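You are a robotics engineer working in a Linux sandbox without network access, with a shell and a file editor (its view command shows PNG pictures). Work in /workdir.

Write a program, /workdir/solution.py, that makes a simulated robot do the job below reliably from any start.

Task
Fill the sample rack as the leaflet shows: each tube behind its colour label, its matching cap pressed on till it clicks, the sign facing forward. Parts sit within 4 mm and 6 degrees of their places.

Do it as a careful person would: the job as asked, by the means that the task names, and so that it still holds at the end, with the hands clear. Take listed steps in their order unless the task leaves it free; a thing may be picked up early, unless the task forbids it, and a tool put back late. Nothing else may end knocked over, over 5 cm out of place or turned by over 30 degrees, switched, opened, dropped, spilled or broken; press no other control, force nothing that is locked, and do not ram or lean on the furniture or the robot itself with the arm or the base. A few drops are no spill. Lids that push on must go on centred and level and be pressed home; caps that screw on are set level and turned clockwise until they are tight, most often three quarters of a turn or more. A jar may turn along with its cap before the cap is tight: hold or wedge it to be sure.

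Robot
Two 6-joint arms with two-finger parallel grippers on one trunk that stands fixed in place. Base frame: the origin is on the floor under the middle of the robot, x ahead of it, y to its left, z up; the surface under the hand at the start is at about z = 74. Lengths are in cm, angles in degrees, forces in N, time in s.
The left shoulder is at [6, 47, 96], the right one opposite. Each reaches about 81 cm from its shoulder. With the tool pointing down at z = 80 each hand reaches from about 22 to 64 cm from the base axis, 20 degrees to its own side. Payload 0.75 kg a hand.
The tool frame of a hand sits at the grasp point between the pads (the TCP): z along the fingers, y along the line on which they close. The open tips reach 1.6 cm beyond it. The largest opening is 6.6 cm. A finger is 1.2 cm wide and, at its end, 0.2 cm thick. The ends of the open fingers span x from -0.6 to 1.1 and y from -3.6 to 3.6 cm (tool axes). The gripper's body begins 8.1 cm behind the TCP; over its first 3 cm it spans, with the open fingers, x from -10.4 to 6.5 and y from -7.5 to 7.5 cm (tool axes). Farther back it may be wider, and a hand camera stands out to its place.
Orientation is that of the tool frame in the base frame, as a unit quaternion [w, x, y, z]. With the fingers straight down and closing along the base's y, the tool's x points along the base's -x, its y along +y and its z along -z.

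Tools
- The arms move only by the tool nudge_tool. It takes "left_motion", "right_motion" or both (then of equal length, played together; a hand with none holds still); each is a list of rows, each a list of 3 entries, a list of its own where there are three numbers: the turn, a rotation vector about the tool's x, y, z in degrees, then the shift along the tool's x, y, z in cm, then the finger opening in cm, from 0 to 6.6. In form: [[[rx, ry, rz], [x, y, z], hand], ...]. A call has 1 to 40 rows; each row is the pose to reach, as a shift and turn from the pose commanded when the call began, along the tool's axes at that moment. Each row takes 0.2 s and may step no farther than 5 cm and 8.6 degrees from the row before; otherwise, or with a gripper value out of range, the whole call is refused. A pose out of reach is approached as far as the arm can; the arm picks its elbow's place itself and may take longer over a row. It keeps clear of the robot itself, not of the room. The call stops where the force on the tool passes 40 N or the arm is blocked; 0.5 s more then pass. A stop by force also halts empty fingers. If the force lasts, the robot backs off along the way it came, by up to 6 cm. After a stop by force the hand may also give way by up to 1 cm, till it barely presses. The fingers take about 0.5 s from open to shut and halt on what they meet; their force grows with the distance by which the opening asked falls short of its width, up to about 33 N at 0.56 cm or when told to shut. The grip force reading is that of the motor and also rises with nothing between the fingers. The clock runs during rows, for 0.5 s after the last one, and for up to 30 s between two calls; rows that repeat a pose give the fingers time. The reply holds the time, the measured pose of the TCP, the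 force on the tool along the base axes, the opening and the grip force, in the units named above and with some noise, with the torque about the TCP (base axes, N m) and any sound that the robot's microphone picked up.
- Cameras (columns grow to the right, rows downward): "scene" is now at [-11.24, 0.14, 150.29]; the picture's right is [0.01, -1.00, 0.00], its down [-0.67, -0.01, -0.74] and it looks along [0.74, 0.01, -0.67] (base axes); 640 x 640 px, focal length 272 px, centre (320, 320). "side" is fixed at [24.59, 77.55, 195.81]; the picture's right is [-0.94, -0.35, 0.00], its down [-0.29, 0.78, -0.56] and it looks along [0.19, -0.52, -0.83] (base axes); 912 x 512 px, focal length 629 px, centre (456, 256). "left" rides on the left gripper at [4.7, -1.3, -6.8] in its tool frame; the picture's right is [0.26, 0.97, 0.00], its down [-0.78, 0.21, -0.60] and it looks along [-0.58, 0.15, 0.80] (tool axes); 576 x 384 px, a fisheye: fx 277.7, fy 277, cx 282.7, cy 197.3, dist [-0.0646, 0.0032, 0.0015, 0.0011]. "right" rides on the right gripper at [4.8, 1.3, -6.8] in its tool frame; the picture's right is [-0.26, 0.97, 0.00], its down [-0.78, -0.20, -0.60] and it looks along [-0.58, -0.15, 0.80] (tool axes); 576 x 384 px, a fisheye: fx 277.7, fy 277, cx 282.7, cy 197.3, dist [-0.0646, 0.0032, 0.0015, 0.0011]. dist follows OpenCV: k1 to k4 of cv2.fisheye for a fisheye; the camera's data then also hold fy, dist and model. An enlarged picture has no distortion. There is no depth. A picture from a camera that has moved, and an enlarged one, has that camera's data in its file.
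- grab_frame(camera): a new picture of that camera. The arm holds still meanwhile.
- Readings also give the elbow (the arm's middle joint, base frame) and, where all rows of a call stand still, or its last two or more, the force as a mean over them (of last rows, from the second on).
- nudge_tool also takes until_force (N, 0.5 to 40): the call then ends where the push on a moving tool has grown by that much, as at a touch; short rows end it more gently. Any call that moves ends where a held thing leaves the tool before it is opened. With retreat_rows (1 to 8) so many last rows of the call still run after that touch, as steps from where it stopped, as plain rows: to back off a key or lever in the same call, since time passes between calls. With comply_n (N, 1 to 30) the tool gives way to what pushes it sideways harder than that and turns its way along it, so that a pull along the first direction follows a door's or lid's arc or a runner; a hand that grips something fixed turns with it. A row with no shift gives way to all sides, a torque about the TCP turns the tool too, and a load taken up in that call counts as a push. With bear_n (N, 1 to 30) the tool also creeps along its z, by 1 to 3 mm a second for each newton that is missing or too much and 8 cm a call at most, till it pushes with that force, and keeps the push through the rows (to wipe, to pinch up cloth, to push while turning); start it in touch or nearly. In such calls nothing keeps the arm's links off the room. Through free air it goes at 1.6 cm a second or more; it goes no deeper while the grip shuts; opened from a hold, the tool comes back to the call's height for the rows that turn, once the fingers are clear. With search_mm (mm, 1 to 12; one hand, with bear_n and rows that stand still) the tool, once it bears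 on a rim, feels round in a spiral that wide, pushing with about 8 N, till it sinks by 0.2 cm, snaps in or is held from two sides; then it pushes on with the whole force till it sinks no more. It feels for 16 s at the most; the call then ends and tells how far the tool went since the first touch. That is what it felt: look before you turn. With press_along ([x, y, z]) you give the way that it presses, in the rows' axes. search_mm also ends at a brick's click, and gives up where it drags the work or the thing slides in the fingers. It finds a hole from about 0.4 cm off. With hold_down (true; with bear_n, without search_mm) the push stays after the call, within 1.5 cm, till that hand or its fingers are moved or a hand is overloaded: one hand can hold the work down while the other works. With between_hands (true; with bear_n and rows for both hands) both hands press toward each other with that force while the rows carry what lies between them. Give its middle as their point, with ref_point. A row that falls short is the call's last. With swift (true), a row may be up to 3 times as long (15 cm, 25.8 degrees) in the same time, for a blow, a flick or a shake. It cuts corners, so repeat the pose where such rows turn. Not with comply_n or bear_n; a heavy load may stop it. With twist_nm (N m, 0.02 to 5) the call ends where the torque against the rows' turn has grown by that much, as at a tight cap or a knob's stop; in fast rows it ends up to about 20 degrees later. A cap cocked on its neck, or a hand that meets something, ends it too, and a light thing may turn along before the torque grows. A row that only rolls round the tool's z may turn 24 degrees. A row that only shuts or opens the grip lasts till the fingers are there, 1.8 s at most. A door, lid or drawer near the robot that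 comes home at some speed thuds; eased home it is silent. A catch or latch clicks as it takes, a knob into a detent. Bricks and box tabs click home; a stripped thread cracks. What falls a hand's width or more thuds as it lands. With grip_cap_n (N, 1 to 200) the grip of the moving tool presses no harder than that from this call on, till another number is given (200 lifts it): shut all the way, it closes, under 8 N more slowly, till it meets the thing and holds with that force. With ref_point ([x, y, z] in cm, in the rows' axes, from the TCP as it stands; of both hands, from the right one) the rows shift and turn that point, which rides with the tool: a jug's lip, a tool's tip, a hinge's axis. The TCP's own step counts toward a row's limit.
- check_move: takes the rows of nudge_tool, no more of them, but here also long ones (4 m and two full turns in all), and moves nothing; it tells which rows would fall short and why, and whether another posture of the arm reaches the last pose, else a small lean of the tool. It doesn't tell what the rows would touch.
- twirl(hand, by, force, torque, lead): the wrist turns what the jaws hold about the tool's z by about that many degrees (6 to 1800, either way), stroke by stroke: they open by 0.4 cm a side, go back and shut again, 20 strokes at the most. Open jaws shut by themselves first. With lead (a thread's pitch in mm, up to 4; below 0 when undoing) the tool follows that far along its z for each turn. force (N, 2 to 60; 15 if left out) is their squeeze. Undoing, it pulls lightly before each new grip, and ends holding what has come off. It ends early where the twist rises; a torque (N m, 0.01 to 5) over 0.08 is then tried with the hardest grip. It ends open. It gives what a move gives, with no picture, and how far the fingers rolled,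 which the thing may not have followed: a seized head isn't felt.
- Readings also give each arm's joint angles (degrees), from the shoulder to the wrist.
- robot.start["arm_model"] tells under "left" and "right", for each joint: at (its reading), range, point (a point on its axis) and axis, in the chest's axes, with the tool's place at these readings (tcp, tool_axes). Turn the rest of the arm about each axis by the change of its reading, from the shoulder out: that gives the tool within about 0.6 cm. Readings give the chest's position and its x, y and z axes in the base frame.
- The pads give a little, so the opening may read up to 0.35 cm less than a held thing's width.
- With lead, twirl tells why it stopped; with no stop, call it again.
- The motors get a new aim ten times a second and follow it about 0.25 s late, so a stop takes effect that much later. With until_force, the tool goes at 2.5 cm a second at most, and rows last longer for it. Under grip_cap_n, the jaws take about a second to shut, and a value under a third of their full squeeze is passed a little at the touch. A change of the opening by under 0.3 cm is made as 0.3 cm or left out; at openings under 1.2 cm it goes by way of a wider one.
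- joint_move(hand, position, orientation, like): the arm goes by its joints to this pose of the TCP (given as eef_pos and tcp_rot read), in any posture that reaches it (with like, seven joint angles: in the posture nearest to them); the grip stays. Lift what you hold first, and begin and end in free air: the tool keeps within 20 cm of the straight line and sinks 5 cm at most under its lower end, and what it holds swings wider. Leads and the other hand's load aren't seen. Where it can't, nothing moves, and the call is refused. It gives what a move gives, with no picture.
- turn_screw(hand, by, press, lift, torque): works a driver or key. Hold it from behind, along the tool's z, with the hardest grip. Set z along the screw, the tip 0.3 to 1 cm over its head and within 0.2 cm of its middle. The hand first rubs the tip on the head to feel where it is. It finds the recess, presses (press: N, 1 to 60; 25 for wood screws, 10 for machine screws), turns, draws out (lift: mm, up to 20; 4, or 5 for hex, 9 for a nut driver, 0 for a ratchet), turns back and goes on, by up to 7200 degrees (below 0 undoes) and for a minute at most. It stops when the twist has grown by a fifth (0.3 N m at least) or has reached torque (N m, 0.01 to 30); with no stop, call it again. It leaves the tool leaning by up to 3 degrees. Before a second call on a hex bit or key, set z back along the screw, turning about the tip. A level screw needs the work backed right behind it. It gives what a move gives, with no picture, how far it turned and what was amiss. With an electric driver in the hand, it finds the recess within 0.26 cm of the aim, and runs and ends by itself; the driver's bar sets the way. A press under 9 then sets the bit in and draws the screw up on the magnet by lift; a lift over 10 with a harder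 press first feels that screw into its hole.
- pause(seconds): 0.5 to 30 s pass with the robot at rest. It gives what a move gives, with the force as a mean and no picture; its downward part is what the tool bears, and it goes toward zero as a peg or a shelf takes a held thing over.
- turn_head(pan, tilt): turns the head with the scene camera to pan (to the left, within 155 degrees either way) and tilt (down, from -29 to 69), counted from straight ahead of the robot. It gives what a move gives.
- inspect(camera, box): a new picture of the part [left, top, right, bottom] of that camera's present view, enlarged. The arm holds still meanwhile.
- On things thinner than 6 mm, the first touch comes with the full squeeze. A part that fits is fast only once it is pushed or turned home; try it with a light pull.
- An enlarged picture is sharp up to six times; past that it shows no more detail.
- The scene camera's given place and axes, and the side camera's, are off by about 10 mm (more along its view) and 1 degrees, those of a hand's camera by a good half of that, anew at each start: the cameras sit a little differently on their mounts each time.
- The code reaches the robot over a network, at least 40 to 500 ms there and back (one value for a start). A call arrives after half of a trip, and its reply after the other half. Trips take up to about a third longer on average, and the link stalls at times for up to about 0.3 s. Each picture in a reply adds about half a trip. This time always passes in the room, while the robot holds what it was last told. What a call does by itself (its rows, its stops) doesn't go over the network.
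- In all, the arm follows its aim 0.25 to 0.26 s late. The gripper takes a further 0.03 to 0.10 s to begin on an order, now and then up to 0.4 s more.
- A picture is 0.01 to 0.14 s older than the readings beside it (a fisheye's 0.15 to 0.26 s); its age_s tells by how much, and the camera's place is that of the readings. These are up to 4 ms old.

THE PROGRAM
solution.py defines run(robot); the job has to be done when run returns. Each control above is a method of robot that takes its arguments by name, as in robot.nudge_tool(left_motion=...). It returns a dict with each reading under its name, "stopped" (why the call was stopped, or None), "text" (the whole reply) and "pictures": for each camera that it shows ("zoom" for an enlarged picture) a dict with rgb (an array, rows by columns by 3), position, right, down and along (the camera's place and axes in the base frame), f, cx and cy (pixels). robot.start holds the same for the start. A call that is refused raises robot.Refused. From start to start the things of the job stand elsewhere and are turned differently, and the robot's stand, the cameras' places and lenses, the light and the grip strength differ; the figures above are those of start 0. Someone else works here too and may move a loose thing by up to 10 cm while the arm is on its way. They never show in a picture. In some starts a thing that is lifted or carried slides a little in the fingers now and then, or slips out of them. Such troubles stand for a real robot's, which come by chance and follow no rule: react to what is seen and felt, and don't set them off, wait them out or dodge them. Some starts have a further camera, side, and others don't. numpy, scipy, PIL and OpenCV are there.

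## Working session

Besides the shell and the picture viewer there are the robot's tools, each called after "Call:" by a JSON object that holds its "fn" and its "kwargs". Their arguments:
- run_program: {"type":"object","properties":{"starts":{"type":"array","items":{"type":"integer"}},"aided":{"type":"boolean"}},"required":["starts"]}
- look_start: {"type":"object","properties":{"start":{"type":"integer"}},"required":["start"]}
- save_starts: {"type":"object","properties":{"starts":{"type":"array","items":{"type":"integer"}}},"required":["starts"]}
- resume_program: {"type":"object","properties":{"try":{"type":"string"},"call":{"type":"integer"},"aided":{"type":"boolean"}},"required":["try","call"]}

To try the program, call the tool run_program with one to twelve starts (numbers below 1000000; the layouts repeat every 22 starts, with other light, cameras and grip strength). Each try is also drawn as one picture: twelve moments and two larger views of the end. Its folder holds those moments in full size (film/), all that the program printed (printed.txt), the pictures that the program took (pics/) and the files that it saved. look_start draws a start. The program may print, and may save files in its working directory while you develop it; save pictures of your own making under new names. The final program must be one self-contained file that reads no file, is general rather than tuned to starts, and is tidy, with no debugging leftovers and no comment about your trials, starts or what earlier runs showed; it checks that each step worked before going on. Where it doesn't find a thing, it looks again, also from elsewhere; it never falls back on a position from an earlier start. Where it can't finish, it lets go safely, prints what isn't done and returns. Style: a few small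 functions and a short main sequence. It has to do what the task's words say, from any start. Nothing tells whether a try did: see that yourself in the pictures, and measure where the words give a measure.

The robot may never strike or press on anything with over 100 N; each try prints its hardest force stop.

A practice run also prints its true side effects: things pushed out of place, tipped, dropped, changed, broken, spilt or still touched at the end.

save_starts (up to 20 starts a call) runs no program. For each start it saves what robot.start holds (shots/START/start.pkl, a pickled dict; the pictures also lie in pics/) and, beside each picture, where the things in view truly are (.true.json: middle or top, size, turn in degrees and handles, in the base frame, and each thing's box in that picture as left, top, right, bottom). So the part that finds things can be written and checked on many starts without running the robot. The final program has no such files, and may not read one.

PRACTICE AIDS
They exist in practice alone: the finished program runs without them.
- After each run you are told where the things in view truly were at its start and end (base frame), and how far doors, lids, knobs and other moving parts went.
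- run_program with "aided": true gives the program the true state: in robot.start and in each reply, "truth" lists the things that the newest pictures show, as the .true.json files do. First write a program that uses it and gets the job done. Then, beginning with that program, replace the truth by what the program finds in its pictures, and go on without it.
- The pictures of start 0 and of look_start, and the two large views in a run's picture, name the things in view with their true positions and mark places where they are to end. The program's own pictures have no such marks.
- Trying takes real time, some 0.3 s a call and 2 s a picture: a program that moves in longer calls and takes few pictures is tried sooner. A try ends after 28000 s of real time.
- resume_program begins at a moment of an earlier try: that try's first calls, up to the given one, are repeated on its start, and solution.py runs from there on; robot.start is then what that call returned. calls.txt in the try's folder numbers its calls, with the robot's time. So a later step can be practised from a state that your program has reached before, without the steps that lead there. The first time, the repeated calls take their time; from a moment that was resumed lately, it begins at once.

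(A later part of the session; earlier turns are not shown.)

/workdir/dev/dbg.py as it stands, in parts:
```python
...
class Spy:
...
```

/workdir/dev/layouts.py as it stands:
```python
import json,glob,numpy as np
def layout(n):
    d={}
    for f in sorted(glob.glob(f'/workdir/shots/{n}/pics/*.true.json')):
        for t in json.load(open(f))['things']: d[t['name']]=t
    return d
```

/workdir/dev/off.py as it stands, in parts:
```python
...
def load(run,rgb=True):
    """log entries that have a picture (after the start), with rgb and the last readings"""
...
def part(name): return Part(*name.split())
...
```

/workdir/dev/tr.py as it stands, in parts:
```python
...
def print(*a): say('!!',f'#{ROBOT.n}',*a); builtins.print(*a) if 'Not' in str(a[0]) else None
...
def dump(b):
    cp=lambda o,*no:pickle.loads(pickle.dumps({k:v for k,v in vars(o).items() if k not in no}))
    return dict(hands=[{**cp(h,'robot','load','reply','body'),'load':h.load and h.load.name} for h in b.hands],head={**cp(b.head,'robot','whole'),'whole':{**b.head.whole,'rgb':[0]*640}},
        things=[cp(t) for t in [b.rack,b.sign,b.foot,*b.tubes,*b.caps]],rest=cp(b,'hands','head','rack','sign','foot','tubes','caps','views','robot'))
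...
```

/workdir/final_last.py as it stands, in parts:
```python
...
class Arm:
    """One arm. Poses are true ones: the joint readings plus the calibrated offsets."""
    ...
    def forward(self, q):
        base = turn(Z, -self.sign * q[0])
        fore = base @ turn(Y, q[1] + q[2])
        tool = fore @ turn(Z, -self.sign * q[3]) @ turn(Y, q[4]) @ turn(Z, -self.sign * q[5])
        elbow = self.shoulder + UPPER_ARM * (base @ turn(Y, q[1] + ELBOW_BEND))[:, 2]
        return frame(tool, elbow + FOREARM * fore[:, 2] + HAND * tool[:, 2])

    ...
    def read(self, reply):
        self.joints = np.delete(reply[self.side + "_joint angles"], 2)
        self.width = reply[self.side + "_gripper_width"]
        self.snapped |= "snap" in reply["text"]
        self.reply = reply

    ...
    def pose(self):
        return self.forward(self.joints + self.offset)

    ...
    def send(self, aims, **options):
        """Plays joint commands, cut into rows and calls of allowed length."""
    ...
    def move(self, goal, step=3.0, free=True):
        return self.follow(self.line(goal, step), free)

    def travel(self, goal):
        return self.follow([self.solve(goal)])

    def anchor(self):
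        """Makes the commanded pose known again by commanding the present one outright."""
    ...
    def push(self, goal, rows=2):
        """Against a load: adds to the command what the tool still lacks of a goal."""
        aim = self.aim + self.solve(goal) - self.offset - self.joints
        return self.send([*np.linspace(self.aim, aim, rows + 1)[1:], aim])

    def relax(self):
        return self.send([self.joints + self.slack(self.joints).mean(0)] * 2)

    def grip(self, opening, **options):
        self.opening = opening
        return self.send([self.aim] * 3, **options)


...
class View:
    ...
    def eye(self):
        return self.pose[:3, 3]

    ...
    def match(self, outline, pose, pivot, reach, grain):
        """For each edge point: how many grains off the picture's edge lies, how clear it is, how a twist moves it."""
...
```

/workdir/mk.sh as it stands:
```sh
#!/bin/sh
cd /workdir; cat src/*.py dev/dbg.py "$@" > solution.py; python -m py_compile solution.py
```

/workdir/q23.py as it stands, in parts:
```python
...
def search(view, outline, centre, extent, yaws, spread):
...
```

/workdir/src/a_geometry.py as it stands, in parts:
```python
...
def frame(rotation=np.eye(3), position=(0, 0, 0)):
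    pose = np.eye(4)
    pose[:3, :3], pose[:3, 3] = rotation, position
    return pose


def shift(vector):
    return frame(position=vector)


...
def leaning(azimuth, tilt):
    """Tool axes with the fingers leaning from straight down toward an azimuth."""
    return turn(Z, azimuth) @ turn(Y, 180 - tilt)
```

View /workdir/v/m.png

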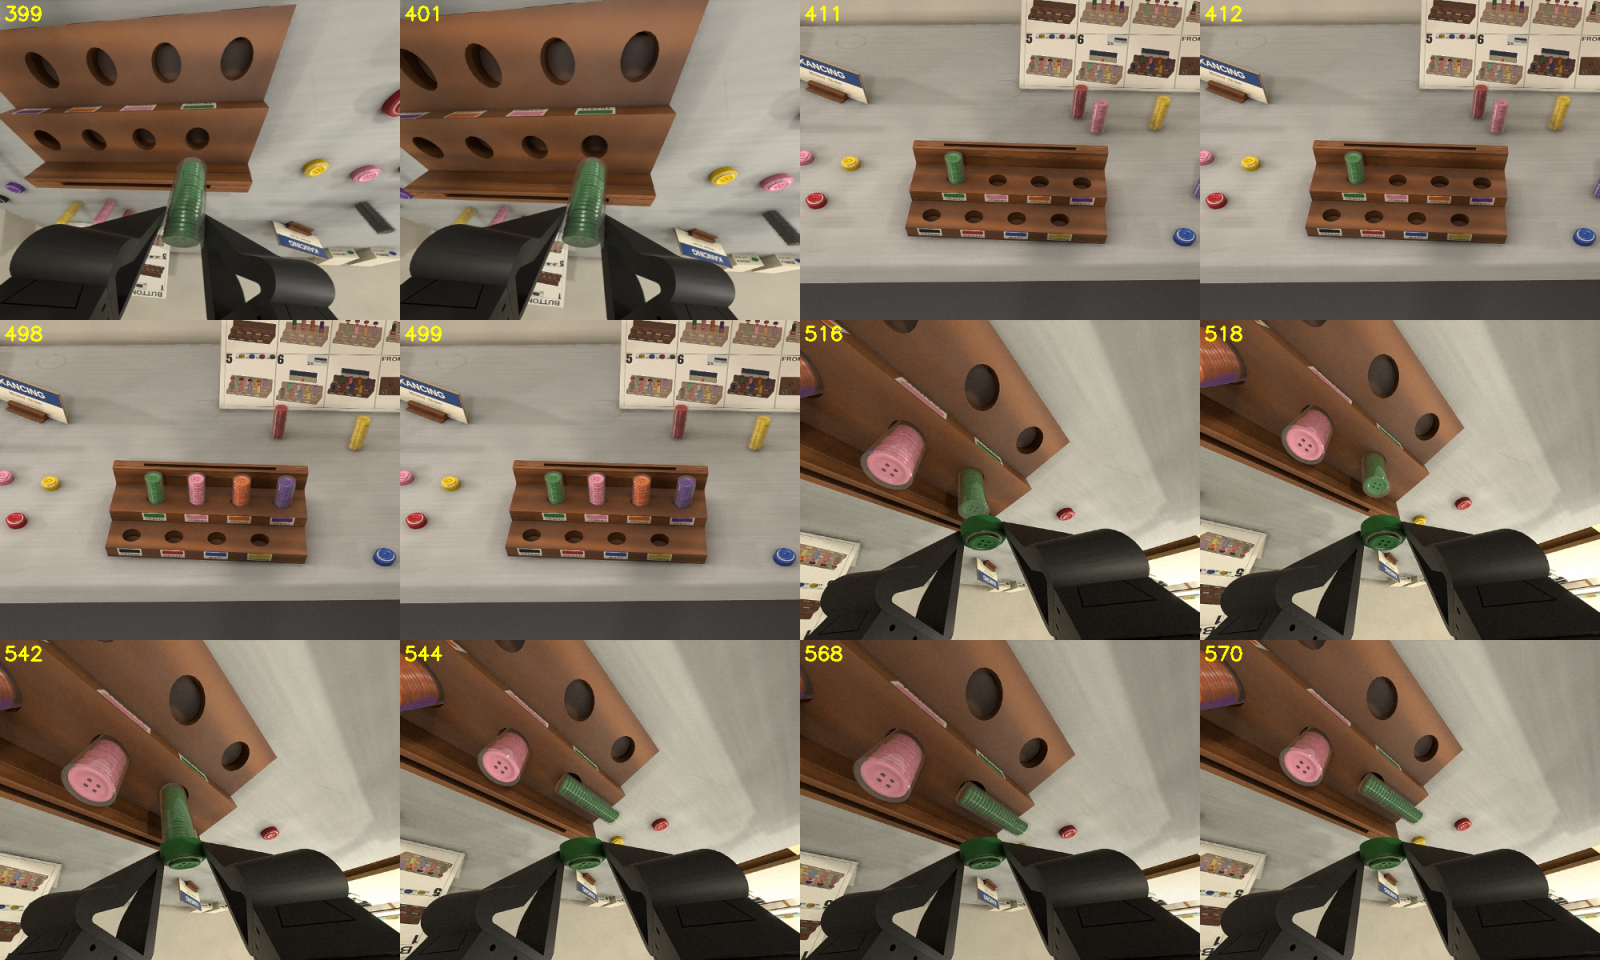

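```bash
cd /workdir && tail -n +70 dev/tr.py; cat > /tmp/stop.py <<'EOF'
_pp=place_part
def place_part(bench,part):
    if part.kind=='cap' and getattr(bench,'ncap',0)>=1: raise SystemError('stop')
    bench.ncap=getattr(bench,'ncap',0)+(part.kind=='cap')
    return _pp(bench,part)
EOF
./mk.sh dev/tr.py /tmp/stop.py
```

```text
        h.load=next((t for t in th if t.name==h.load),None); h.body=np.vstack([lattice(k,2.2) for k in HAND_BLOCKS+[h.nominal_mount[:3,3]+np.outer([-1.7,1.7],X+Y+Z)]])
        h.reply={'stopped':None,'text':''}; h.adrift=True; h.first_hold=getattr(h,'first_hold',None)
    return b
STATE=None
def resumed(robot):
    b=restore(robot,STATE)
    if b.tubes[0].seat is None: insist(b,set_up_rack)
    print('Not done' if not fill_rack(b) else 'The rack is filled.')
_run=run
def run(robot):
    global ROBOT
    ROBOT=Spy(robot)
    try: (resumed if STATE else _run)(ROBOT)
    except Exception: say(traceback.format_exc()); builtins.print('CRASH')
    save()
```

Call:
{"fn": "run_program", "kwargs": {"starts": [70], "aided": true}}

```text
start 70: the program ran to its end; ended at 1104 s after 578 calls; force stops 0; side effects: none; picture: runs/040_start70/film.png
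truly, at the start (base frame, cm): sample rack middle [62.2, 14.3, 79.9], turned 2.0 degrees; black button tube middle [60.5, 42.1, 78.8], turned -57.0 degrees; red button tube middle [63.4, -14.9, 78.8], turned -90.0 degrees; blue button tube middle [43.3, 23.7, 78.8], turned -71.0 degrees; yellow button tube middle [59.3, -28.9, 78.8], turned 52.0 degrees; green button tube middle [59.8, 36.7, 78.8], turned -110.0 degrees; pink button tube middle [58.5, -17.9, 78.8], turned -97.0 degrees; orange button tube middle [41.2, 17.0, 78.8], turned -67.0 degrees; purple button tube middle [42.4, -4.9, 78.8], turned -125.0 degrees; header sign middle [73.4, 34.5, 79.2], turned -122.0 degrees; black tube cap middle [58.0, -12.5, 75.0], turned 75.0 degrees; red tube cap middle [39.2, 30.1, 75.0], turned -3.0 degrees; blue tube cap middle [34.8, -20.2, 75.0], turned 54.0 degrees; yellow tube cap middle [48.9, 26.1, 75.0], turned -120.0 degrees; green tube cap middle [32.1, -0.9, 75.0], turned 60.0 degrees; pink tube cap middle [50.7, 34.7, 75.0], turned -88.0 degrees
truly, at the end (base frame, cm): sample rack middle [37.0, -1.4, 79.9], turned -92.0 degrees; black button tube middle [60.5, 42.1, 78.8], turned -57.0 degrees; red button tube middle [63.4, -14.9, 78.8], turned -90.0 degrees; blue button tube middle [54.1, 51.4, 78.8], turned -31.0 degrees; yellow button tube middle [59.3, -28.9, 78.8], turned 52.0 degrees; green button tube middle [39.2, 6.7, 83.0], turned -163.0 degrees; pink button tube middle [38.9, 0.3, 83.0], turned -107.0 degrees; orange button tube middle [38.7, -6.4, 83.0], turned -77.0 degrees; purple button tube middle [38.5, -12.8, 83.0], turned -145.0 degrees; header sign middle [73.4, 34.5, 79.2], turned -122.0 degrees; black tube cap middle [30.5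, -29.9, 75.0], turned 45.0 degrees; red tube cap middle [39.2, 30.1, 75.0], turned -3.0 degrees; blue tube cap middle [48.6, -25.6, 75.0], turned 64.0 degrees; yellow tube cap middle [48.9, 26.1, 75.0], turned -120.0 degrees; green tube cap middle [39.2, 6.7, 87.6], turned -171.0 degrees; pink tube cap middle [50.7, 34.7, 75.0], turned -88.0 degrees
CRASH
```

```bash
cd /workdir && sed -n '/add_part green cap/,$p' runs/040_start70/out.txt | cut -c1-200 | head -50
```

```text
#539 == add_part green cap play [0.46 0.04 -0.11 0.20] [0.21 -0.05 -0.05 0.68]
#542 survey 3 rack [36.52 -1.19] -92.0 true [37.00 -1.40] -92
#544 locate green cap [38.65 -45.63] moved [-0.25 -0.43] sup 1.00 vs true [-0.85 0.27]
#546 locate green cap [38.64 -45.56] moved [-0.00 0.07] sup 1.00 vs true [-0.86 0.34]
#551 hold r green cap tilt 22 w 3.0 fit [0.32 0.03 0.01] sup 0.97 gain 0.0 true-mine [0.48 0.62 0.06] tilt 0 vs 0
#554 hold r green cap tilt 22 w 3.0 fit [-0.12 0.05 -0.03] sup 1.00 gain -0.0 true-mine [0.32 -0.41 0.02] tilt 0 vs 0
#554 rack [36.44 -1.26 73.97] yaw -92.0 lean 0.2 sup 0.89
#556 hold r green cap tilt 22 w 3.0 fit [0.34 0.11 -0.04] sup 1.00 gain 0.0 true-mine [0.30 -0.44 -0.00] tilt 1 vs 1
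#556 rack [36.44 -1.27 73.99] yaw -92.0 lean 0.2 sup 0.89
#560 hover [-0.07 -0.51 2.13] lean 20 true [-0.11 -0.57 2.11] tilt 19 [-11.1, -14.8, -1.7]  
#561 in [0.09 -0.09 0.11] lean 1 true [0.12 -0.06 0.15] tilt 1 [5.2, 13.6, 2.5]  
#562 press [0.03 -0.16 0.28] lean 1 true [0.11 -0.20 0.25] tilt 2 [-8.8, -13.8, -2.6]  
#563 press [0.25 -0.30 0.32] lean 1 true [0.24 -0.36 0.25] tilt 2 [-8.9, -17.7, -0.9]  
#564 press [0.17 -0.15 0.18] lean 0 true [0.18 -0.13 0.15] tilt 2 [-8.5, -14.3, 1.5]  
#565 press [0.30 -0.00 0.09] lean 1 true [0.33 -0.14 0.15] tilt 1 [5.8, 9.4, 10.1]  
#566 press [0.32 -0.06 0.15] lean 1 true [0.33 -0.15 0.15] tilt 1 [7.6, 12.8, 12.7]  
#567 press [0.18 -0.09 0.10] lean 0 true [0.18 -0.14 0.05] tilt 2 [-2.4, -5.7, 9.1]  
#568 press [0.10 0.03 0.06] lean 0 true [0.11 -0.06 0.05] tilt 2 [-1.1, -1.5, 12.0]  
#569 press [0.28 0.01 -0.06] lean 1 true [0.26 -0.07 0.05] tilt 2 [5.9, 11.9, 18.2]  heard: snap
#575 seated green cap [0.02 0.00 0.01] sup 0.86 ([39.2, 6.7, 87.6], 0)
#575 == add_part pink cap play [0.46 0.04 -0.11 0.20] [0.42 -0.04 -0.05 0.24]
#578 survey 3 rack [36.52 -1.19] -92.0 true [37.00 -1.40] -92
Traceback (most recent call last):
  File "solution.py", line 1658, in run
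    try: (resumed if STATE else _run)(ROBOT)
         ~~~~~~~~~~~~~~~~~~~~~~~~~~~~^^^^^^^
  File "solution.py", line 1518, in run
    if not fill_rack(bench):
           ~~~~~~~~~^^^^^^^
  File "solution.py", line 1500, in fill_rack
    return (all(part.done or insist(bench, add_part, part) for part in parts)
            ~~~^^^^^^^^^^^^^^^^^^^^^^^^^^^^^^^^^^^^^^^^^^^^^^^^^^^^^^^^^^^^^^
  File "solution.py", line 1500, in <genexpr>
    return (all(part.done or insist(bench, add_part, part) for part in parts)
                             ~~~~~~^^^^^^^^^^^^^^^^^^^^^^^
  File "solution.py", line 1459, in insist
    step(bench, *arguments)
    ~~~~^^^^^^^^^^^^^^^^^^^
  File "solution.py", line 1485, in add_part
    place_part(bench, part)
    ~~~~~~~~~~^^^^^^^^^^^^^
  File "solution.py", line 1663, in place_part
    if part.kind=='cap' and getattr(bench,'ncap',0)>=1: raise SystemError('stop')
                                                        ^^^^^^^^^^^^^^^^^^^^^^^^^
SystemError: stop
```

```bash
cd /workdir && sed -n 516,545p runs/039_start70/calls.txt | tr '\n' ';'; cat > solution.py <<'EOF'
import numpy as np, cv2
def run(robot):
    s=robot.start
    print({k:v for k,v in s.items() if k.startswith('right') or k in('stopped','time_s')})
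    r=robot.inspect(camera='right',box=[90,0,490,300])
    for t in r['truth']:
        if 'green' in t['name'] or 'rack' in t['name']: print({k:t[k] for k in t if k in('name','centre','tilt','yaw','foot_top_z')})
    r=robot.inspect(camera='scene',box=[240,250,340,350])
    r=robot.pause(seconds=0.5)
    print(r['right_ft_force'],r['right_eef_pos'])
EOF
```

```text
516 977.0 s inspect;517 979.1 s nudge_tool;518 979.7 s inspect;519 982.3 s nudge_tool;520 984.1 s nudge_tool;521 985.7 s nudge_tool;522 987.3 s nudge_tool;523 988.9 s nudge_tool;524 990.5 s nudge_tool;525 992.1 s nudge_tool;526 999.3 s nudge_tool;527 1000.9 s nudge_tool;528 1002.5 s nudge_tool;529 1004.2 s nudge_tool;530 1005.8 s nudge_tool;531 1007.5 s nudge_tool;532 1009.1 s nudge_tool;533 1010.7 s nudge_tool;534 1012.3 s nudge_tool;535 1013.9 s nudge_tool;536 1015.5 s nudge_tool;537 1017.1 s nudge_tool;538 1018.8 s nudge_tool;539 1021.6 s nudge_tool;540 1022.8 s joint_move;541 1024.4 s nudge_tool;542 1024.9 s inspect;543 1027.1 s nudge_tool;544 1027.6 s inspect;545 1030.2 s nudge_tool;
```

Call:
{"fn": "resume_program", "kwargs": {"try": "039_start70", "call": 538, "aided": true}}

```text
start 70: the program ran to its end; ended at 1022 s after 3 calls; force stops 0; side effects: bt green cap is still touched; picture: runs/041_start70/film.png
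truly, at the start (base frame, cm): sample rack middle [62.2, 14.3, 79.9], turned 2.0 degrees; black button tube middle [60.5, 42.1, 78.8], turned -57.0 degrees; red button tube middle [63.4, -14.9, 78.8], turned -90.0 degrees; blue button tube middle [43.3, 23.7, 78.8], turned -71.0 degrees; yellow button tube middle [59.3, -28.9, 78.8], turned 52.0 degrees; green button tube middle [59.8, 36.7, 78.8], turned -110.0 degrees; pink button tube middle [58.5, -17.9, 78.8], turned -97.0 degrees; orange button tube middle [41.2, 17.0, 78.8], turned -67.0 degrees; purple button tube middle [42.4, -4.9, 78.8], turned -125.0 degrees; header sign middle [73.4, 34.5, 79.2], turned -122.0 degrees; black tube cap middle [58.0, -12.5, 75.0], turned 75.0 degrees; red tube cap middle [39.2, 30.1, 75.0], turned -3.0 degrees; blue tube cap middle [34.8, -20.2, 75.0], turned 54.0 degrees; yellow tube cap middle [48.9, 26.1, 75.0], turned -120.0 degrees; green tube cap middle [32.1, -0.9, 75.0], turned 60.0 degrees; pink tube cap middle [50.7, 34.7, 75.0], turned -88.0 degrees
truly, at the end (base frame, cm): sample rack middle [37.4, -1.2, 79.9], turned -94.0 degrees; black button tube middle [60.5, 42.1, 78.8], turned -57.0 degrees; red button tube middle [63.4, -14.9, 78.8], turned -90.0 degrees; blue button tube middle [54.9, 51.4, 78.8], turned -32.0 degrees; yellow button tube middle [59.3, -28.9, 78.8], turned 52.0 degrees; green button tube middle [39.9, 7.0, 83.0], turned -176.0 degrees; pink button tube middle [39.5, 0.4, 83.0], turned -106.0 degrees; orange button tube middle [38.9, -6.2, 83.0], turned -77.0 degrees; purple button tube middle [38.4, -12.7, 83.0], turned -145.0 degrees; header sign middle [73.4, 34.5, 79.2], turned -122.0 degrees; black tube cap middle [55.9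, -51.5, 75.0], turned 55.0 degrees; red tube cap middle [39.2, 30.1, 75.0], turned -3.0 degrees; blue tube cap middle [30.1, -27.8, 75.0], turned 65.0 degrees; yellow tube cap middle [48.9, 26.1, 75.0], turned -120.0 degrees; green tube cap middle [40.2, 7.3, 88.1], turned -175.0 degrees; pink tube cap middle [50.7, 34.7, 75.0], turned -88.0 degrees
{'stopped': None, 'time_s': 1018.8, 'right_eef_pos': [39.6, 7.52, 89.64], 'right_tcp_rot': [0.189, -0.417, 0.885, 0.085], 'right_ft_force': [-8.5, -15.2, 18.9], 'right_moment': [0.48, -0.3, 0.04], 'right_gripper_width': 3.0, 'right_grip_force': 30.2, 'right_joint angles': [59.6, 48.0, 0.0, 49.1, -4.7, 59.4, 10.7], 'right_elbow': [19.29, -24.3, 111.62], "right joints allow a turn about the tool's z of": [160.0, -180.0]}
{'name': 'sample rack', 'centre': [37.4, -1.2, 79.9], 'yaw': -94.0, 'tilt': 0, 'foot_top_z': [74.0, 85.8]}
{'name': 'green button tube', 'centre': [39.9, 7.0, 83.0], 'yaw': -176.0, 'tilt': 2, 'foot_top_z': [78.2, 87.8]}
{'name': 'green tube cap', 'centre': [40.2, 7.3, 88.1], 'yaw': -175.0, 'tilt': 18, 'foot_top_z': [86.5, 89.7]}
[-7.5, -13.3, 19.4] [39.59, 7.51, 89.63]
```

Call:
{"fn": "resume_program", "kwargs": {"try": "039_start70", "call": 525, "aided": true}}

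```text
start 70: the program ran to its end; ended at 995 s after 3 calls; force stops 0; side effects: bt green cap is still touched; picture: runs/042_start70/film.png
truly, at the start (base frame, cm): sample rack middle [62.2, 14.3, 79.9], turned 2.0 degrees; black button tube middle [60.5, 42.1, 78.8], turned -57.0 degrees; red button tube middle [63.4, -14.9, 78.8], turned -90.0 degrees; blue button tube middle [43.3, 23.7, 78.8], turned -71.0 degrees; yellow button tube middle [59.3, -28.9, 78.8], turned 52.0 degrees; green button tube middle [59.8, 36.7, 78.8], turned -110.0 degrees; pink button tube middle [58.5, -17.9, 78.8], turned -97.0 degrees; orange button tube middle [41.2, 17.0, 78.8], turned -67.0 degrees; purple button tube middle [42.4, -4.9, 78.8], turned -125.0 degrees; header sign middle [73.4, 34.5, 79.2], turned -122.0 degrees; black tube cap middle [58.0, -12.5, 75.0], turned 75.0 degrees; red tube cap middle [39.2, 30.1, 75.0], turned -3.0 degrees; blue tube cap middle [34.8, -20.2, 75.0], turned 54.0 degrees; yellow tube cap middle [48.9, 26.1, 75.0], turned -120.0 degrees; green tube cap middle [32.1, -0.9, 75.0], turned 60.0 degrees; pink tube cap middle [50.7, 34.7, 75.0], turned -88.0 degrees
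truly, at the end (base frame, cm): sample rack middle [37.4, -1.2, 79.9], turned -94.0 degrees; black button tube middle [60.5, 42.1, 78.8], turned -57.0 degrees; red button tube middle [63.4, -14.9, 78.8], turned -90.0 degrees; blue button tube middle [54.9, 51.4, 78.8], turned -32.0 degrees; yellow button tube middle [59.3, -28.9, 78.8], turned 52.0 degrees; green button tube middle [39.8, 6.7, 83.0], turned -171.0 degrees; pink button tube middle [39.5, 0.4, 83.0], turned -106.0 degrees; orange button tube middle [38.9, -6.2, 83.0], turned -77.0 degrees; purple button tube middle [38.4, -12.7, 83.0], turned -145.0 degrees; header sign middle [73.4, 34.5, 79.2], turned -122.0 degrees; black tube cap middle [55.9, -51.5, 75.0], turned 55.0 degrees; red tube cap middle [39.2, 30.1, 75.0], turned -3.0 degrees; blue tube cap middle [30.1, -27.8, 75.0], turned 65.0 degrees; yellow tube cap middle [48.9, 26.1, 75.0], turned -120.0 degrees; green tube cap middle [40.7, 6.2, 89.5], turned -170.0 degrees; pink tube cap middle [50.7, 34.7, 75.0], turned -88.0 degrees
{'stopped': None, 'time_s': 992.1, 'right_eef_pos': [40.49, 5.97, 90.77], 'right_tcp_rot': [0.109, -0.377, 0.89, 0.233], 'right_ft_force': [1.2, 1.2, -4.2], 'right_moment': [-0.23, 0.14, 0.11], 'right_gripper_width': 3.0, 'right_grip_force': 30.2, 'right_joint angles': [51.6, 44.8, 0.0, 54.7, 20.4, 57.5, -2.0], 'right_elbow': [21.79, -27.1, 113.12], "right joints allow a turn about the tool's z of": [170.0, -170.0]}
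{'name': 'sample rack', 'centre': [37.4, -1.2, 79.9], 'yaw': -94.0, 'tilt': 0, 'foot_top_z': [74.0, 85.8]}
{'name': 'green button tube', 'centre': [39.8, 6.7, 83.0], 'yaw': -171.0, 'tilt': 0, 'foot_top_z': [78.2, 87.7]}
{'name': 'green tube cap', 'centre': [40.6, 6.2, 89.3], 'yaw': -170.0, 'tilt': 20, 'foot_top_z': [87.7, 91.0]}
[2.9, 3.7, -4.0] [40.55, 6.01, 90.97]
```

```bash
cd /workdir && cat > caps.py <<'EOF'
"""statistics of cap insertions in logged runs"""
import sys,re,glob,numpy as np
rows=[]
for f in sorted(sum([glob.glob(f'runs/{r}_start*/out.txt') for r in sys.argv[1:]],[])):
    L=open(f).read().split('\n'); cur=None; side=None
    for i,l in enumerate(L):
        m=re.match(r'#\d+ hold (\w) (\w+ \w+) tilt (\d+)',l)
        if m: side,cur,tilt=m.groups()
        if ' hover ' in l and cur and cur.endswith('cap') and 'lean' in l:
            n0=int(L[i-1].split()[0][1:]); n1=int(l.split()[0][1:])
            vec=lambda l:[np.array(x.split(),float) for x in re.findall(r'\[([-\d. ]+)\]',l)]
            j=i+1; P=[]
            while ' in ' in L[j] or ' press ' in L[j]: P.append(L[j]); j+=1
            h=vec(l); e=vec(P[0]); tl=[re.search(r'tilt (\d+)',p) for p in P]; tl=[int(t.group(1)) for t in tl if t]
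            rows.append((f.split('/')[1],n1,side,cur,tilt,n1-n0,h[0][0],h[1][0] if len(h)>1 else np.nan,e[0][2],len(P)-1,max(tl) if tl else -1,'snap' in P[-1],re.search(r'lean (\d+)',l).group(1)))
print(len(rows))
a=np.array([r[5:11] for r in rows],float)
for k,nm in enumerate('calls hoverx truex inz presses maxtilt'.split()): print(nm,np.nanpercentile(a[:,k],[0,5,25,50,75,95,100]).round(2))
for r in rows:
    if not r[11] or r[10]>4 or r[9]>8 or abs(r[7])>0.3: print(*r)
EOF
python caps.py 033 034 035 036 037 038 | head -70
```

```text
256
calls [2.   2.   2.   3.   5.25 7.   7.  ]
hoverx [-0.3  -0.12 -0.06 -0.02  0.03  0.09  0.2 ]
truex [-0.65 -0.3  -0.16 -0.07  0.    0.15  0.65]
inz [-0.22 -0.08  0.01  0.11  0.19  0.3   1.  ]
presses [ 0.    2.75  3.    4.    6.    9.   12.  ]
maxtilt [-1.   -1.   -0.25  1.    2.    4.   11.  ]
036_start27 569 r black cap 22 3 -0.03 0.12 0.06 9 2 True 20
036_start34 732 r blue cap 14 7 -0.19 -0.32 0.0 7 1 True 20
036_start36 588 r black cap 22 7 0.07 0.37 0.93 0 8 False 16
036_start36 600 r black cap 22 5 0.03 0.65 0.94 0 8 False 16
036_start36 611 r black cap 22 4 0.06 0.1 0.31 12 10 True 20
036_start37 679 r black cap 22 7 -0.27 -0.65 -0.22 7 1 True 20
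036_start44 452 r green cap 23 7 -0.3 -0.46 0.11 11 2 True 20
036_start45 681 r black cap 22 7 0.04 0.17 0.03 4 5 True 20
036_start46 445 r green cap 22 5 -0.07 -0.03 0.14 10 1 True 20
036_start46 707 r black cap 22 5 -0.05 0.24 0.99 0 6 False 20
036_start46 721 r black cap 22 7 0.01 0.52 1.0 0 6 False 16
036_start46 734 r black cap 22 6 0.09 0.04 0.24 7 7 True 20
036_start50 709 l yellow cap 22 2 -0.11 -0.39 0.11 4 2 True 20
037_start48 826 r black cap 22 7 -0.02 0.14 0.29 9 1 True 20
037_start51 303 r green cap 22 2 0.06 0.0 0.12 9 2 True 20
037_start54 669 r black cap 22 7 -0.24 -0.49 -0.09 11 2 True 20
037_start55 367 r green cap 22 3 0.0 -0.13 -0.05 9 2 True 20
037_start55 601 r black cap 22 2 -0.09 -0.38 -0.01 9 1 True 20
037_start56 708 r black cap 22 7 -0.09 0.12 0.12 8 5 True 20
037_start58 603 r black cap 22 6 -0.09 -0.11 0.05 9 1 True 20
038_start60 595 r black cap 22 2 -0.0 -0.02 -0.19 9 1 True 20
038_start62 683 r black cap 22 4 -0.02 -0.07 -0.18 11 1 True 20
038_start63 675 r black cap 22 2 -0.02 -0.04 -0.07 9 1 True 20
038_start65 395 r green cap 23 7 -0.15 -0.33 0.25 4 2 True 19
038_start65 663 r black cap 22 6 -0.01 0.12 0.72 7 11 True 20
038_start66 461 r green cap 23 4 -0.03 -0.31 0.12 11 2 True 20
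038_start66 514 l pink cap 14 2 -0.09 -0.34 0.11 5 1 True 20
038_start66 742 r black cap 22 7 -0.02 -0.44 0.08 8 1 True 16
```

```bash
cd /workdir && cat > caps2.py <<'EOF'
import sys,re,glob,numpy as np,collections
np.set_printoptions(precision=2,suppress=True,linewidth=200)
G=collections.defaultdict(list)
vec=lambda l:[np.array(x.split(),float) for x in re.findall(r'\[([-\d. ]+)\]',l)]
for f in sorted(sum([glob.glob(f'runs/{r}_start*/out.txt') for r in sys.argv[1:]],[])):
    L=open(f).read().split('\n'); cur=None; seen=set()
    for i,l in enumerate(L):
        m=re.match(r'#\d+ hold (\w) (\w+ \w+) tilt (\d+)',l)
        if m: side,cur,tilt=m.groups()
        if ' hover ' in l and cur and 'lean' in l and cur not in seen:
            seen.add(cur)
            n0=int(L[i-1].split()[0][1:]); n1=int(l.split()[0][1:])
            j=i+1; P=[]
            while ' in ' in L[j] or ' press ' in L[j]: P.append(L[j]); j+=1
            h=vec(l); e=vec(P[0]); tl=[re.search(r'tilt (\d+)',p) for p in P]; tl=[int(t.group(1)) for t in tl if t]
            err=h[1]-h[0]+[.05,0,0] if len(h)>1 else [np.nan]*3
            G[cur.split()[1],cur.split()[0],side].append([n1-n0,h[0][0],*err,e[0][0],e[0][2],len(P)-1,max(tl) if tl else np.nan])
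print('calls hoverx errx erry errz inx inz presses maxtilt')
for k in sorted(G):
    a=np.array(G[k]); print(*k,len(a),'mean',np.nanmean(a,0),'sd',np.nanstd(a,0))
EOF
python -W ignore caps2.py 036 037 038
```

```text
calls hoverx errx erry errz inx inz presses maxtilt
cap black r 31 mean [ 4.32 -0.04  0.02 -0.03  0.06  0.28  0.17  6.74  2.55] sd [1.99 0.08 0.19 0.08 0.18 0.11 0.29 2.83 2.31]
cap blue r 31 mean [ 3.55 -0.01 -0.02 -0.02  0.07  0.16  0.09  5.65  1.29] sd [1.86 0.08 0.09 0.08 0.11 0.08 0.1  1.45 0.58]
cap green l 1 mean [2.   0.06 0.18 0.16 0.12 0.22 0.08 6.   3.  ] sd [0. 0. 0. 0. 0. 0. 0. 0. 0.]
cap green r 31 mean [ 4.42 -0.03 -0.01 -0.03  0.05  0.21  0.08  6.77  1.65] sd [1.91 0.08 0.1  0.09 0.11 0.08 0.13 2.11 0.65]
cap orange l 32 mean [ 4.   -0.03   nan   nan   nan  0.25  0.12  4.16   nan] sd [1.66 0.07  nan  nan  nan 0.06 0.12 0.75  nan]
cap pink l 32 mean [ 4.06 -0.01 -0.04  0.11  0.01  0.16  0.11  3.88  1.47] sd [2.01 0.08 0.08 0.08 0.09 0.1  0.09 1.02 0.75]
cap purple r 32 mean [ 3.09 -0.01   nan   nan   nan  0.21  0.09  3.19   nan] sd [1.38 0.06  nan  nan  nan 0.09 0.08 0.63  nan]
cap red l 31 mean [ 3.65 -0.01 -0.01  0.07  0.01  0.12  0.12  3.55  1.58] sd [1.75 0.06 0.09 0.1  0.1  0.1  0.1  0.91 0.83]
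cap yellow l 31 mean [ 4.16 -0.02 -0.02  0.06  0.03  0.23  0.11  4.23  2.19] sd [2.02 0.06 0.11 0.08 0.13 0.09 0.13 0.75 0.96]
tube black l 31 mean [ 3.23 -0.03  0.    0.04 -0.02  0.03  1.14  1.    1.13] sd [1.38 0.05 0.14 0.09 0.21 0.1  0.14 0.   0.61]
tube blue l 31 mean [ 5.23 -0.05 -0.04  0.06  0.01  0.08  0.75  1.    0.9 ] sd [2.06 0.1  0.11 0.08 0.16 0.08 0.18 0.   0.53]
tube green l 32 mean [ 4.22 -0.   -0.09  0.06 -0.03  0.07  1.06  1.    1.66] sd [2.1  0.07 0.15 0.08 0.24 0.11 0.15 0.   1.83]
tube orange l 31 mean [ 5.26 -0.   -0.06  0.06  0.01  0.02  0.72  1.    1.55] sd [2.06 0.11 0.13 0.1  0.16 0.1  0.25 0.   0.8 ]
tube orange r 1 mean [ 2.    0.01  0.05 -0.03  0.13 -0.04  0.67  1.    1.  ] sd [0. 0. 0. 0. 0. 0. 0. 0. 0.]
tube pink r 32 mean [ 4.31 -0.02 -0.03  0.01 -0.06  0.03  0.85  1.    1.56] sd [2.14 0.09 0.14 0.08 0.16 0.12 0.21 0.   0.86]
tube purple r 32 mean [ 3.56 -0.04 -0.13  0.01 -0.05  0.1   1.21  1.    1.34] sd [1.94 0.07 0.13 0.07 0.11 0.1  0.13 0.   0.89]
tube red r 31 mean [ 4.06 -0.03 -0.07  0.01 -0.11  0.05  0.97  1.    1.32] sd [1.93 0.07 0.14 0.08 0.23 0.09 0.18 0.   0.69]
tube yellow r 31 mean [ 3.61  0.01 -0.02 -0.   -0.09  0.05  1.26  1.    0.81] sd [1.74 0.07 0.13 0.08 0.18 0.08 0.13 0.   0.59]
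```

Call:
{"fn": "resume_program", "kwargs": {"try": "039_start70", "call": 526, "aided": true}}

```text
start 70: the program ran to its end; ended at 1003 s after 3 calls; force stops 0; side effects: bt green cap is still touched; picture: runs/043_start70/film.png
truly, at the start (base frame, cm): sample rack middle [62.2, 14.3, 79.9], turned 2.0 degrees; black button tube middle [60.5, 42.1, 78.8], turned -57.0 degrees; red button tube middle [63.4, -14.9, 78.8], turned -90.0 degrees; blue button tube middle [43.3, 23.7, 78.8], turned -71.0 degrees; yellow button tube middle [59.3, -28.9, 78.8], turned 52.0 degrees; green button tube middle [59.8, 36.7, 78.8], turned -110.0 degrees; pink button tube middle [58.5, -17.9, 78.8], turned -97.0 degrees; orange button tube middle [41.2, 17.0, 78.8], turned -67.0 degrees; purple button tube middle [42.4, -4.9, 78.8], turned -125.0 degrees; header sign middle [73.4, 34.5, 79.2], turned -122.0 degrees; black tube cap middle [58.0, -12.5, 75.0], turned 75.0 degrees; red tube cap middle [39.2, 30.1, 75.0], turned -3.0 degrees; blue tube cap middle [34.8, -20.2, 75.0], turned 54.0 degrees; yellow tube cap middle [48.9, 26.1, 75.0], turned -120.0 degrees; green tube cap middle [32.1, -0.9, 75.0], turned 60.0 degrees; pink tube cap middle [50.7, 34.7, 75.0], turned -88.0 degrees
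truly, at the end (base frame, cm): sample rack middle [37.4, -1.2, 79.9], turned -94.0 degrees; black button tube middle [60.5, 42.1, 78.8], turned -57.0 degrees; red button tube middle [63.4, -14.9, 78.8], turned -90.0 degrees; blue button tube middle [54.9, 51.4, 78.8], turned -32.0 degrees; yellow button tube middle [59.3, -28.9, 78.8], turned 52.0 degrees; green button tube middle [40.0, 6.9, 83.0], turned -174.0 degrees; pink button tube middle [39.5, 0.4, 83.0], turned -106.0 degrees; orange button tube middle [38.9, -6.2, 83.0], turned -77.0 degrees; purple button tube middle [38.4, -12.7, 83.0], turned -145.0 degrees; header sign middle [73.4, 34.5, 79.2], turned -122.0 degrees; black tube cap middle [55.9, -51.5, 75.0], turned 55.0 degrees; red tube cap middle [39.2, 30.1, 75.0], turned -3.0 degrees; blue tube cap middle [30.1, -27.8, 75.0], turned 65.0 degrees; yellow tube cap middle [48.9, 26.1, 75.0], turned -120.0 degrees; green tube cap middle [40.1, 7.2, 87.8], turned -172.0 degrees; pink tube cap middle [50.7, 34.7, 75.0], turned -88.0 degrees
{'stopped': None, 'time_s': 999.3, 'right_eef_pos': [39.5, 7.38, 89.43], 'right_tcp_rot': [0.194, -0.419, 0.883, 0.09], 'right_ft_force': [4.1, 7.8, 1.7], 'right_moment': [-0.04, -0.06, -0.02], 'right_gripper_width': 3.0, 'right_grip_force': 30.2, 'right_joint angles': [59.6, 46.9, 0.0, 51.9, -4.8, 56.9, 10.5], 'right_elbow': [19.09, -24.6, 112.22], "right joints allow a turn about the tool's z of": [160.0, -180.0]}
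{'name': 'sample rack', 'centre': [37.4, -1.2, 79.9], 'yaw': -94.0, 'tilt': 0, 'foot_top_z': [74.0, 85.8]}
{'name': 'green button tube', 'centre': [40.0, 6.9, 83.0], 'yaw': -173.0, 'tilt': 3, 'foot_top_z': [78.2, 87.8]}
{'name': 'green tube cap', 'centre': [40.1, 7.2, 87.8], 'yaw': -172.0, 'tilt': 7, 'foot_top_z': [86.6, 89.0]}
[3.1, 6.1, -0.4] [39.51, 7.35, 89.45]
```

```bash
cd /workdir && cat > /tmp/k.py <<'EOF'
def run(robot):
    robot=Spy(robot); rng=np.random.default_rng(0); D=[]
    for side in('left','right'):
        a=Arm(robot,side)
        if side=='right':
            a.opening=4.4; a.grip(4.4); a.move(shift(10*Z)@a.pose,free=False)
        a.anchor(); a.travel(frame(leaning(0,15),[35,40*a.sign,103])); q0=a.aim.copy()
        for i in range(30):
            a.send([q0+rng.normal(0,2,6)]*3); r=a.reply
            D.append((side,a.aim.copy(),a.joints.copy(),r[side+'_ft_force'],r[side+'_moment']))
    pickle.dump(D,open('k.pkl','wb'))
EOF
./mk.sh /tmp/k.py; sed -i '/^\s*trace(/d' solution.py
```

```text
(no output)
```

Call:
{"fn": "resume_program", "kwargs": {"try": "039_start70", "call": 526}}

```text
start 70: the program ran to its end; ended at 1113 s after 66 calls; force stops 0; side effects: none; picture: runs/044_start70/film.png
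truly, at the start (base frame, cm): sample rack middle [62.2, 14.3, 79.9], turned 2.0 degrees; black button tube middle [60.5, 42.1, 78.8], turned -57.0 degrees; red button tube middle [63.4, -14.9, 78.8], turned -90.0 degrees; blue button tube middle [43.3, 23.7, 78.8], turned -71.0 degrees; yellow button tube middle [59.3, -28.9, 78.8], turned 52.0 degrees; green button tube middle [59.8, 36.7, 78.8], turned -110.0 degrees; pink button tube middle [58.5, -17.9, 78.8], turned -97.0 degrees; orange button tube middle [41.2, 17.0, 78.8], turned -67.0 degrees; purple button tube middle [42.4, -4.9, 78.8], turned -125.0 degrees; header sign middle [73.4, 34.5, 79.2], turned -122.0 degrees; black tube cap middle [58.0, -12.5, 75.0], turned 75.0 degrees; red tube cap middle [39.2, 30.1, 75.0], turned -3.0 degrees; blue tube cap middle [34.8, -20.2, 75.0], turned 54.0 degrees; yellow tube cap middle [48.9, 26.1, 75.0], turned -120.0 degrees; green tube cap middle [32.1, -0.9, 75.0], turned 60.0 degrees; pink tube cap middle [50.7, 34.7, 75.0], turned -88.0 degrees
truly, at the end (base frame, cm): sample rack middle [37.4, -1.2, 79.9], turned -94.0 degrees; black button tube middle [60.5, 42.1, 78.8], turned -57.0 degrees; red button tube middle [63.4, -14.9, 78.8], turned -90.0 degrees; blue button tube middle [54.9, 51.4, 78.8], turned -32.0 degrees; yellow button tube middle [59.3, -28.9, 78.8], turned 52.0 degrees; green button tube middle [39.9, 6.8, 83.0], turned -175.0 degrees; pink button tube middle [39.5, 0.4, 83.0], turned -106.0 degrees; orange button tube middle [38.9, -6.2, 83.0], turned -77.0 degrees; purple button tube middle [38.4, -12.7, 83.0], turned -145.0 degrees; header sign middle [73.4, 34.5, 79.2], turned -122.0 degrees; black tube cap middle [55.9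, -51.5, 75.0], turned 55.0 degrees; red tube cap middle [39.2, 30.1, 75.0], turned -3.0 degrees; blue tube cap middle [30.1, -27.8, 75.0], turned 65.0 degrees; yellow tube cap middle [48.9, 26.1, 75.0], turned -120.0 degrees; green tube cap middle [39.9, 6.8, 87.7], turned -173.0 degrees; pink tube cap middle [50.7, 34.7, 75.0], turned -88.0 degrees
```

```bash
cd /workdir && cat > kk.py <<'EOF'
exec(open('dev/off.py').read())
D=pickle.load(open('runs/044_start70/k.pkl','rb'))
def jac(a,q):
    P=a.forward(q); J=[]
    for e in np.eye(6):
        Q=a.forward(q+1e-3*e); J.append(np.r_[(Q[:3,3]-P[:3,3])/100,Rotation.from_matrix(Q[:3,:3]@P[:3,:3].T).as_rotvec()]/np.radians(1e-3))
    return np.array(J).T
for side,a in(('left',L),('right',R)):
    d=[x for x in D if x[0]==side]
    U=np.array([x[1]-x[2] for x in d]); T=np.array([jac(a,x[2]).T@np.r_[x[3],x[4]] for x in d])
    for j in range(6):
        c=np.polyfit(U[:,j],T[:,j],1); print(side,j,'Nm/deg',c.round(3),'res',np.std(T[:,j]-np.polyval(c,U[:,j])).round(3),'U',U[:,j].min().round(2),U[:,j].max().round(2))
EOF
python kk.py
```

```text
left 0 Nm/deg [-0.68  0.07] res 0.312 U -0.46 0.54
left 1 Nm/deg [-0.38  0.09] res 0.843 U -1.62 0.28
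left 2 Nm/deg [-4.94 -1.98] res 1.323 U -1.12 0.29
left 3 Nm/deg [-0.16  0.05] res 0.176 U -0.53 0.35
left 4 Nm/deg [ 0.32 -0.1 ] res 1.307 U -0.72 0.43
left 5 Nm/deg [-0.01  0.01] res 0.039 U -0.64 0.6
right 0 Nm/deg [-0.24  0.04] res 0.228 U -0.76 0.88
right 1 Nm/deg [-0.5  -0.02] res 0.883 U -1.91 0.41
right 2 Nm/deg [-3.87 -1.12] res 1.716 U -1.06 0.62
right 3 Nm/deg [0.02 0.04] res 0.194 U -0.69 0.44
right 4 Nm/deg [-0.7  -0.21] res 1.286 U -0.81 0.39
right 5 Nm/deg [0.01 0.  ] res 0.03 U -0.53 1.17
```

```bash
cd /workdir && cat > /tmp/k.py <<'EOF'
def run(robot):
    robot=Spy(robot); rng=np.random.default_rng(0); D=[]
    for side in('right','left'):
        a=Arm(robot,side)
        if side=='right':
            a.opening=4.4; a.grip(4.4); a.move(shift(10*Z)@a.pose,free=False)
        a.anchor(); a.opening=0
        for P,az,tl in ([([46,-40,74],10,40),([52,-22,74],30,5)] if side=='right' else [([29,42,74],-20,0),([62,20,74],-25,30)]):
            G=frame(leaning(az,tl),P)@shift(-1.5*Z)
            a.travel(shift(22*Z)@G); a.move(shift(2*Z)@G); a.move(shift(-0.5*Z)@G,0.5,free=False); G=a.pose
            for i in range(14):
                r=a.reply; D.append((side,a.aim.copy(),a.joints.copy(),r[side+'_ft_force'],r[side+'_moment']))
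                if r[side+'_ft_force'][2]>26 or r['stopped']: break
                a.push(shift((a.pose[2,3]-G[2,3]-0.4)*Z)@G)
            a.relax(); a.move(shift(22*Z)@G,free=False); a.anchor()
        a.travel(frame(leaning(0,0),[28,47*a.sign,106]))
    pickle.dump(D,open('k.pkl','wb'))
EOF
./mk.sh /tmp/k.py; sed -i '/^\s*trace(/d' solution.py
```

```text
(no output)
```

Call:
{"fn": "resume_program", "kwargs": {"try": "039_start70", "call": 526}}

```text
start 70: the program ran to its end; ended at 1077 s after 35 calls; force stops 2, the hardest at 51 N; side effects: none; picture: runs/045_start70/film.png
truly, at the start (base frame, cm): sample rack middle [62.2, 14.3, 79.9], turned 2.0 degrees; black button tube middle [60.5, 42.1, 78.8], turned -57.0 degrees; red button tube middle [63.4, -14.9, 78.8], turned -90.0 degrees; blue button tube middle [43.3, 23.7, 78.8], turned -71.0 degrees; yellow button tube middle [59.3, -28.9, 78.8], turned 52.0 degrees; green button tube middle [59.8, 36.7, 78.8], turned -110.0 degrees; pink button tube middle [58.5, -17.9, 78.8], turned -97.0 degrees; orange button tube middle [41.2, 17.0, 78.8], turned -67.0 degrees; purple button tube middle [42.4, -4.9, 78.8], turned -125.0 degrees; header sign middle [73.4, 34.5, 79.2], turned -122.0 degrees; black tube cap middle [58.0, -12.5, 75.0], turned 75.0 degrees; red tube cap middle [39.2, 30.1, 75.0], turned -3.0 degrees; blue tube cap middle [34.8, -20.2, 75.0], turned 54.0 degrees; yellow tube cap middle [48.9, 26.1, 75.0], turned -120.0 degrees; green tube cap middle [32.1, -0.9, 75.0], turned 60.0 degrees; pink tube cap middle [50.7, 34.7, 75.0], turned -88.0 degrees
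truly, at the end (base frame, cm): sample rack middle [37.4, -1.2, 79.9], turned -94.0 degrees; black button tube middle [60.5, 42.1, 78.8], turned -57.0 degrees; red button tube middle [63.4, -14.9, 78.8], turned -90.0 degrees; blue button tube middle [54.9, 51.4, 78.8], turned -32.0 degrees; yellow button tube middle [59.3, -28.9, 78.8], turned 52.0 degrees; green button tube middle [39.9, 6.7, 83.0], turned -173.0 degrees; pink button tube middle [39.5, 0.4, 83.0], turned -106.0 degrees; orange button tube middle [38.9, -6.2, 83.0], turned -77.0 degrees; purple button tube middle [38.4, -12.7, 83.0], turned -145.0 degrees; header sign middle [73.4, 34.5, 79.2], turned -122.0 degrees; black tube cap middle [55.9, -51.5, 75.0], turned 55.0 degrees; red tube cap middle [39.2, 30.1, 75.0], turned -3.0 degrees; blue tube cap middle [30.1, -27.8, 75.0], turned 65.0 degrees; yellow tube cap middle [48.9, 26.1, 75.0], turned -120.0 degrees; green tube cap middle [39.9, 6.7, 87.7], turned -169.0 degrees; pink tube cap middle [50.7, 34.7, 75.0], turned -88.0 degrees
```

```bash
cd /workdir && sed -i 's/044_/045_/' kk.py && cat >> kk.py <<'EOF'
for x in D:
    a=L if x[0]=='left' else R
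    print(x[0][0],a.forward(x[2])[:3,3],'U',x[1]-x[2],'T',jac(a,x[2]).T@np.r_[x[3],x[4]],x[3])
EOF
python kk.py
```

```text
left 0 Nm/deg [ 0.33 -0.19] res 0.09 U -0.1 0.03
left 1 Nm/deg [-4.81 -3.3 ] res 1.238 U -0.8 1.55
left 2 Nm/deg [-17.39  -5.6 ] res 1.551 U -0.53 -0.28
left 3 Nm/deg [ 0.14 -0.09] res 0.034 U 0.0 0.83
left 4 Nm/deg [-2.11 -0.16] res 0.785 U -1.56 -0.13
left 5 Nm/deg [-0.06 -0.03] res 0.027 U -0.82 0.16
right 0 Nm/deg [-10.96  -1.87] res 0.291 U -0.24 -0.05
right 1 Nm/deg [-3.58 -3.52] res 0.573 U -0.79 1.8
right 2 Nm/deg [-2.26  0.62] res 0.956 U -0.41 -0.07
right 3 Nm/deg [0.7 0.2] res 0.092 U -0.07 0.07
right 4 Nm/deg [-2.24  0.57] res 0.644 U -1.9 -0.1
right 5 Nm/deg [-0.2  -0.05] res 0.014 U -0.11 -0.09
r [ 44.72 -40.24  76.01] U [-0.05 -0.79 -0.41  0.07 -0.1  -0.09] T [-1.29 -0.65  1.22  0.26  0.23 -0.03] [-3.9, -4.0, 4.1]
r [ 52.04 -21.97  75.68] U [-0.24  0.51 -0.12 -0.07 -0.56 -0.11] T [ 0.66 -6.06 -0.25  0.1   1.82 -0.05] [-10.0, -4.1, 15.7]
r [ 52.04 -21.97  75.68] U [-0.24  0.97 -0.13 -0.06 -1.01 -0.11] T [ 0.39 -6.17  2.19  0.06  3.69 -0.03] [-17.8, -8.9, 19.7]
r [ 52.04 -21.97  75.68] U [-0.24  1.44 -0.15 -0.06 -1.45 -0.11] T [ 1.27 -8.27  1.95  0.33  4.36 -0.02] [-21.0, -8.7, 25.2]
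r [ 52.07 -21.96  75.64] U [-0.24  1.8  -0.07 -0.06 -1.9  -0.11] T [  0.64 -10.49  -0.01   0.15   3.98  -0.  ] [-16.9, -7.8, 28.8]
l [29.07 42.07 75.66] U [ 0.03 -0.8  -0.28  0.   -0.13  0.16] T [-0.18  0.1   1.01 -0.09  0.35 -0.04] [-2.5, 1.5, 1.1]
l [61.65 20.28 76.18] U [-0.1   0.93 -0.53  0.69 -1.26 -0.82] T [-0.21 -6.58  2.98 -0.02  3.21 -0.02] [-25.1, 12.5, 20.4]
l [61.76 20.24 76.21] U [-0.1   1.31 -0.4   0.76 -1.56 -0.79] T [-0.11 -8.52  2.5   0.07  3.49  0.05] [-27.0, 13.1, 24.8]
l [61.92 20.16 76.23] U [-0.1   1.55 -0.28  0.83 -1.13 -0.76] T [ -0.36 -12.61  -3.03  -0.01   0.9    0.03] [-14.1, 7.4, 27.0]
```

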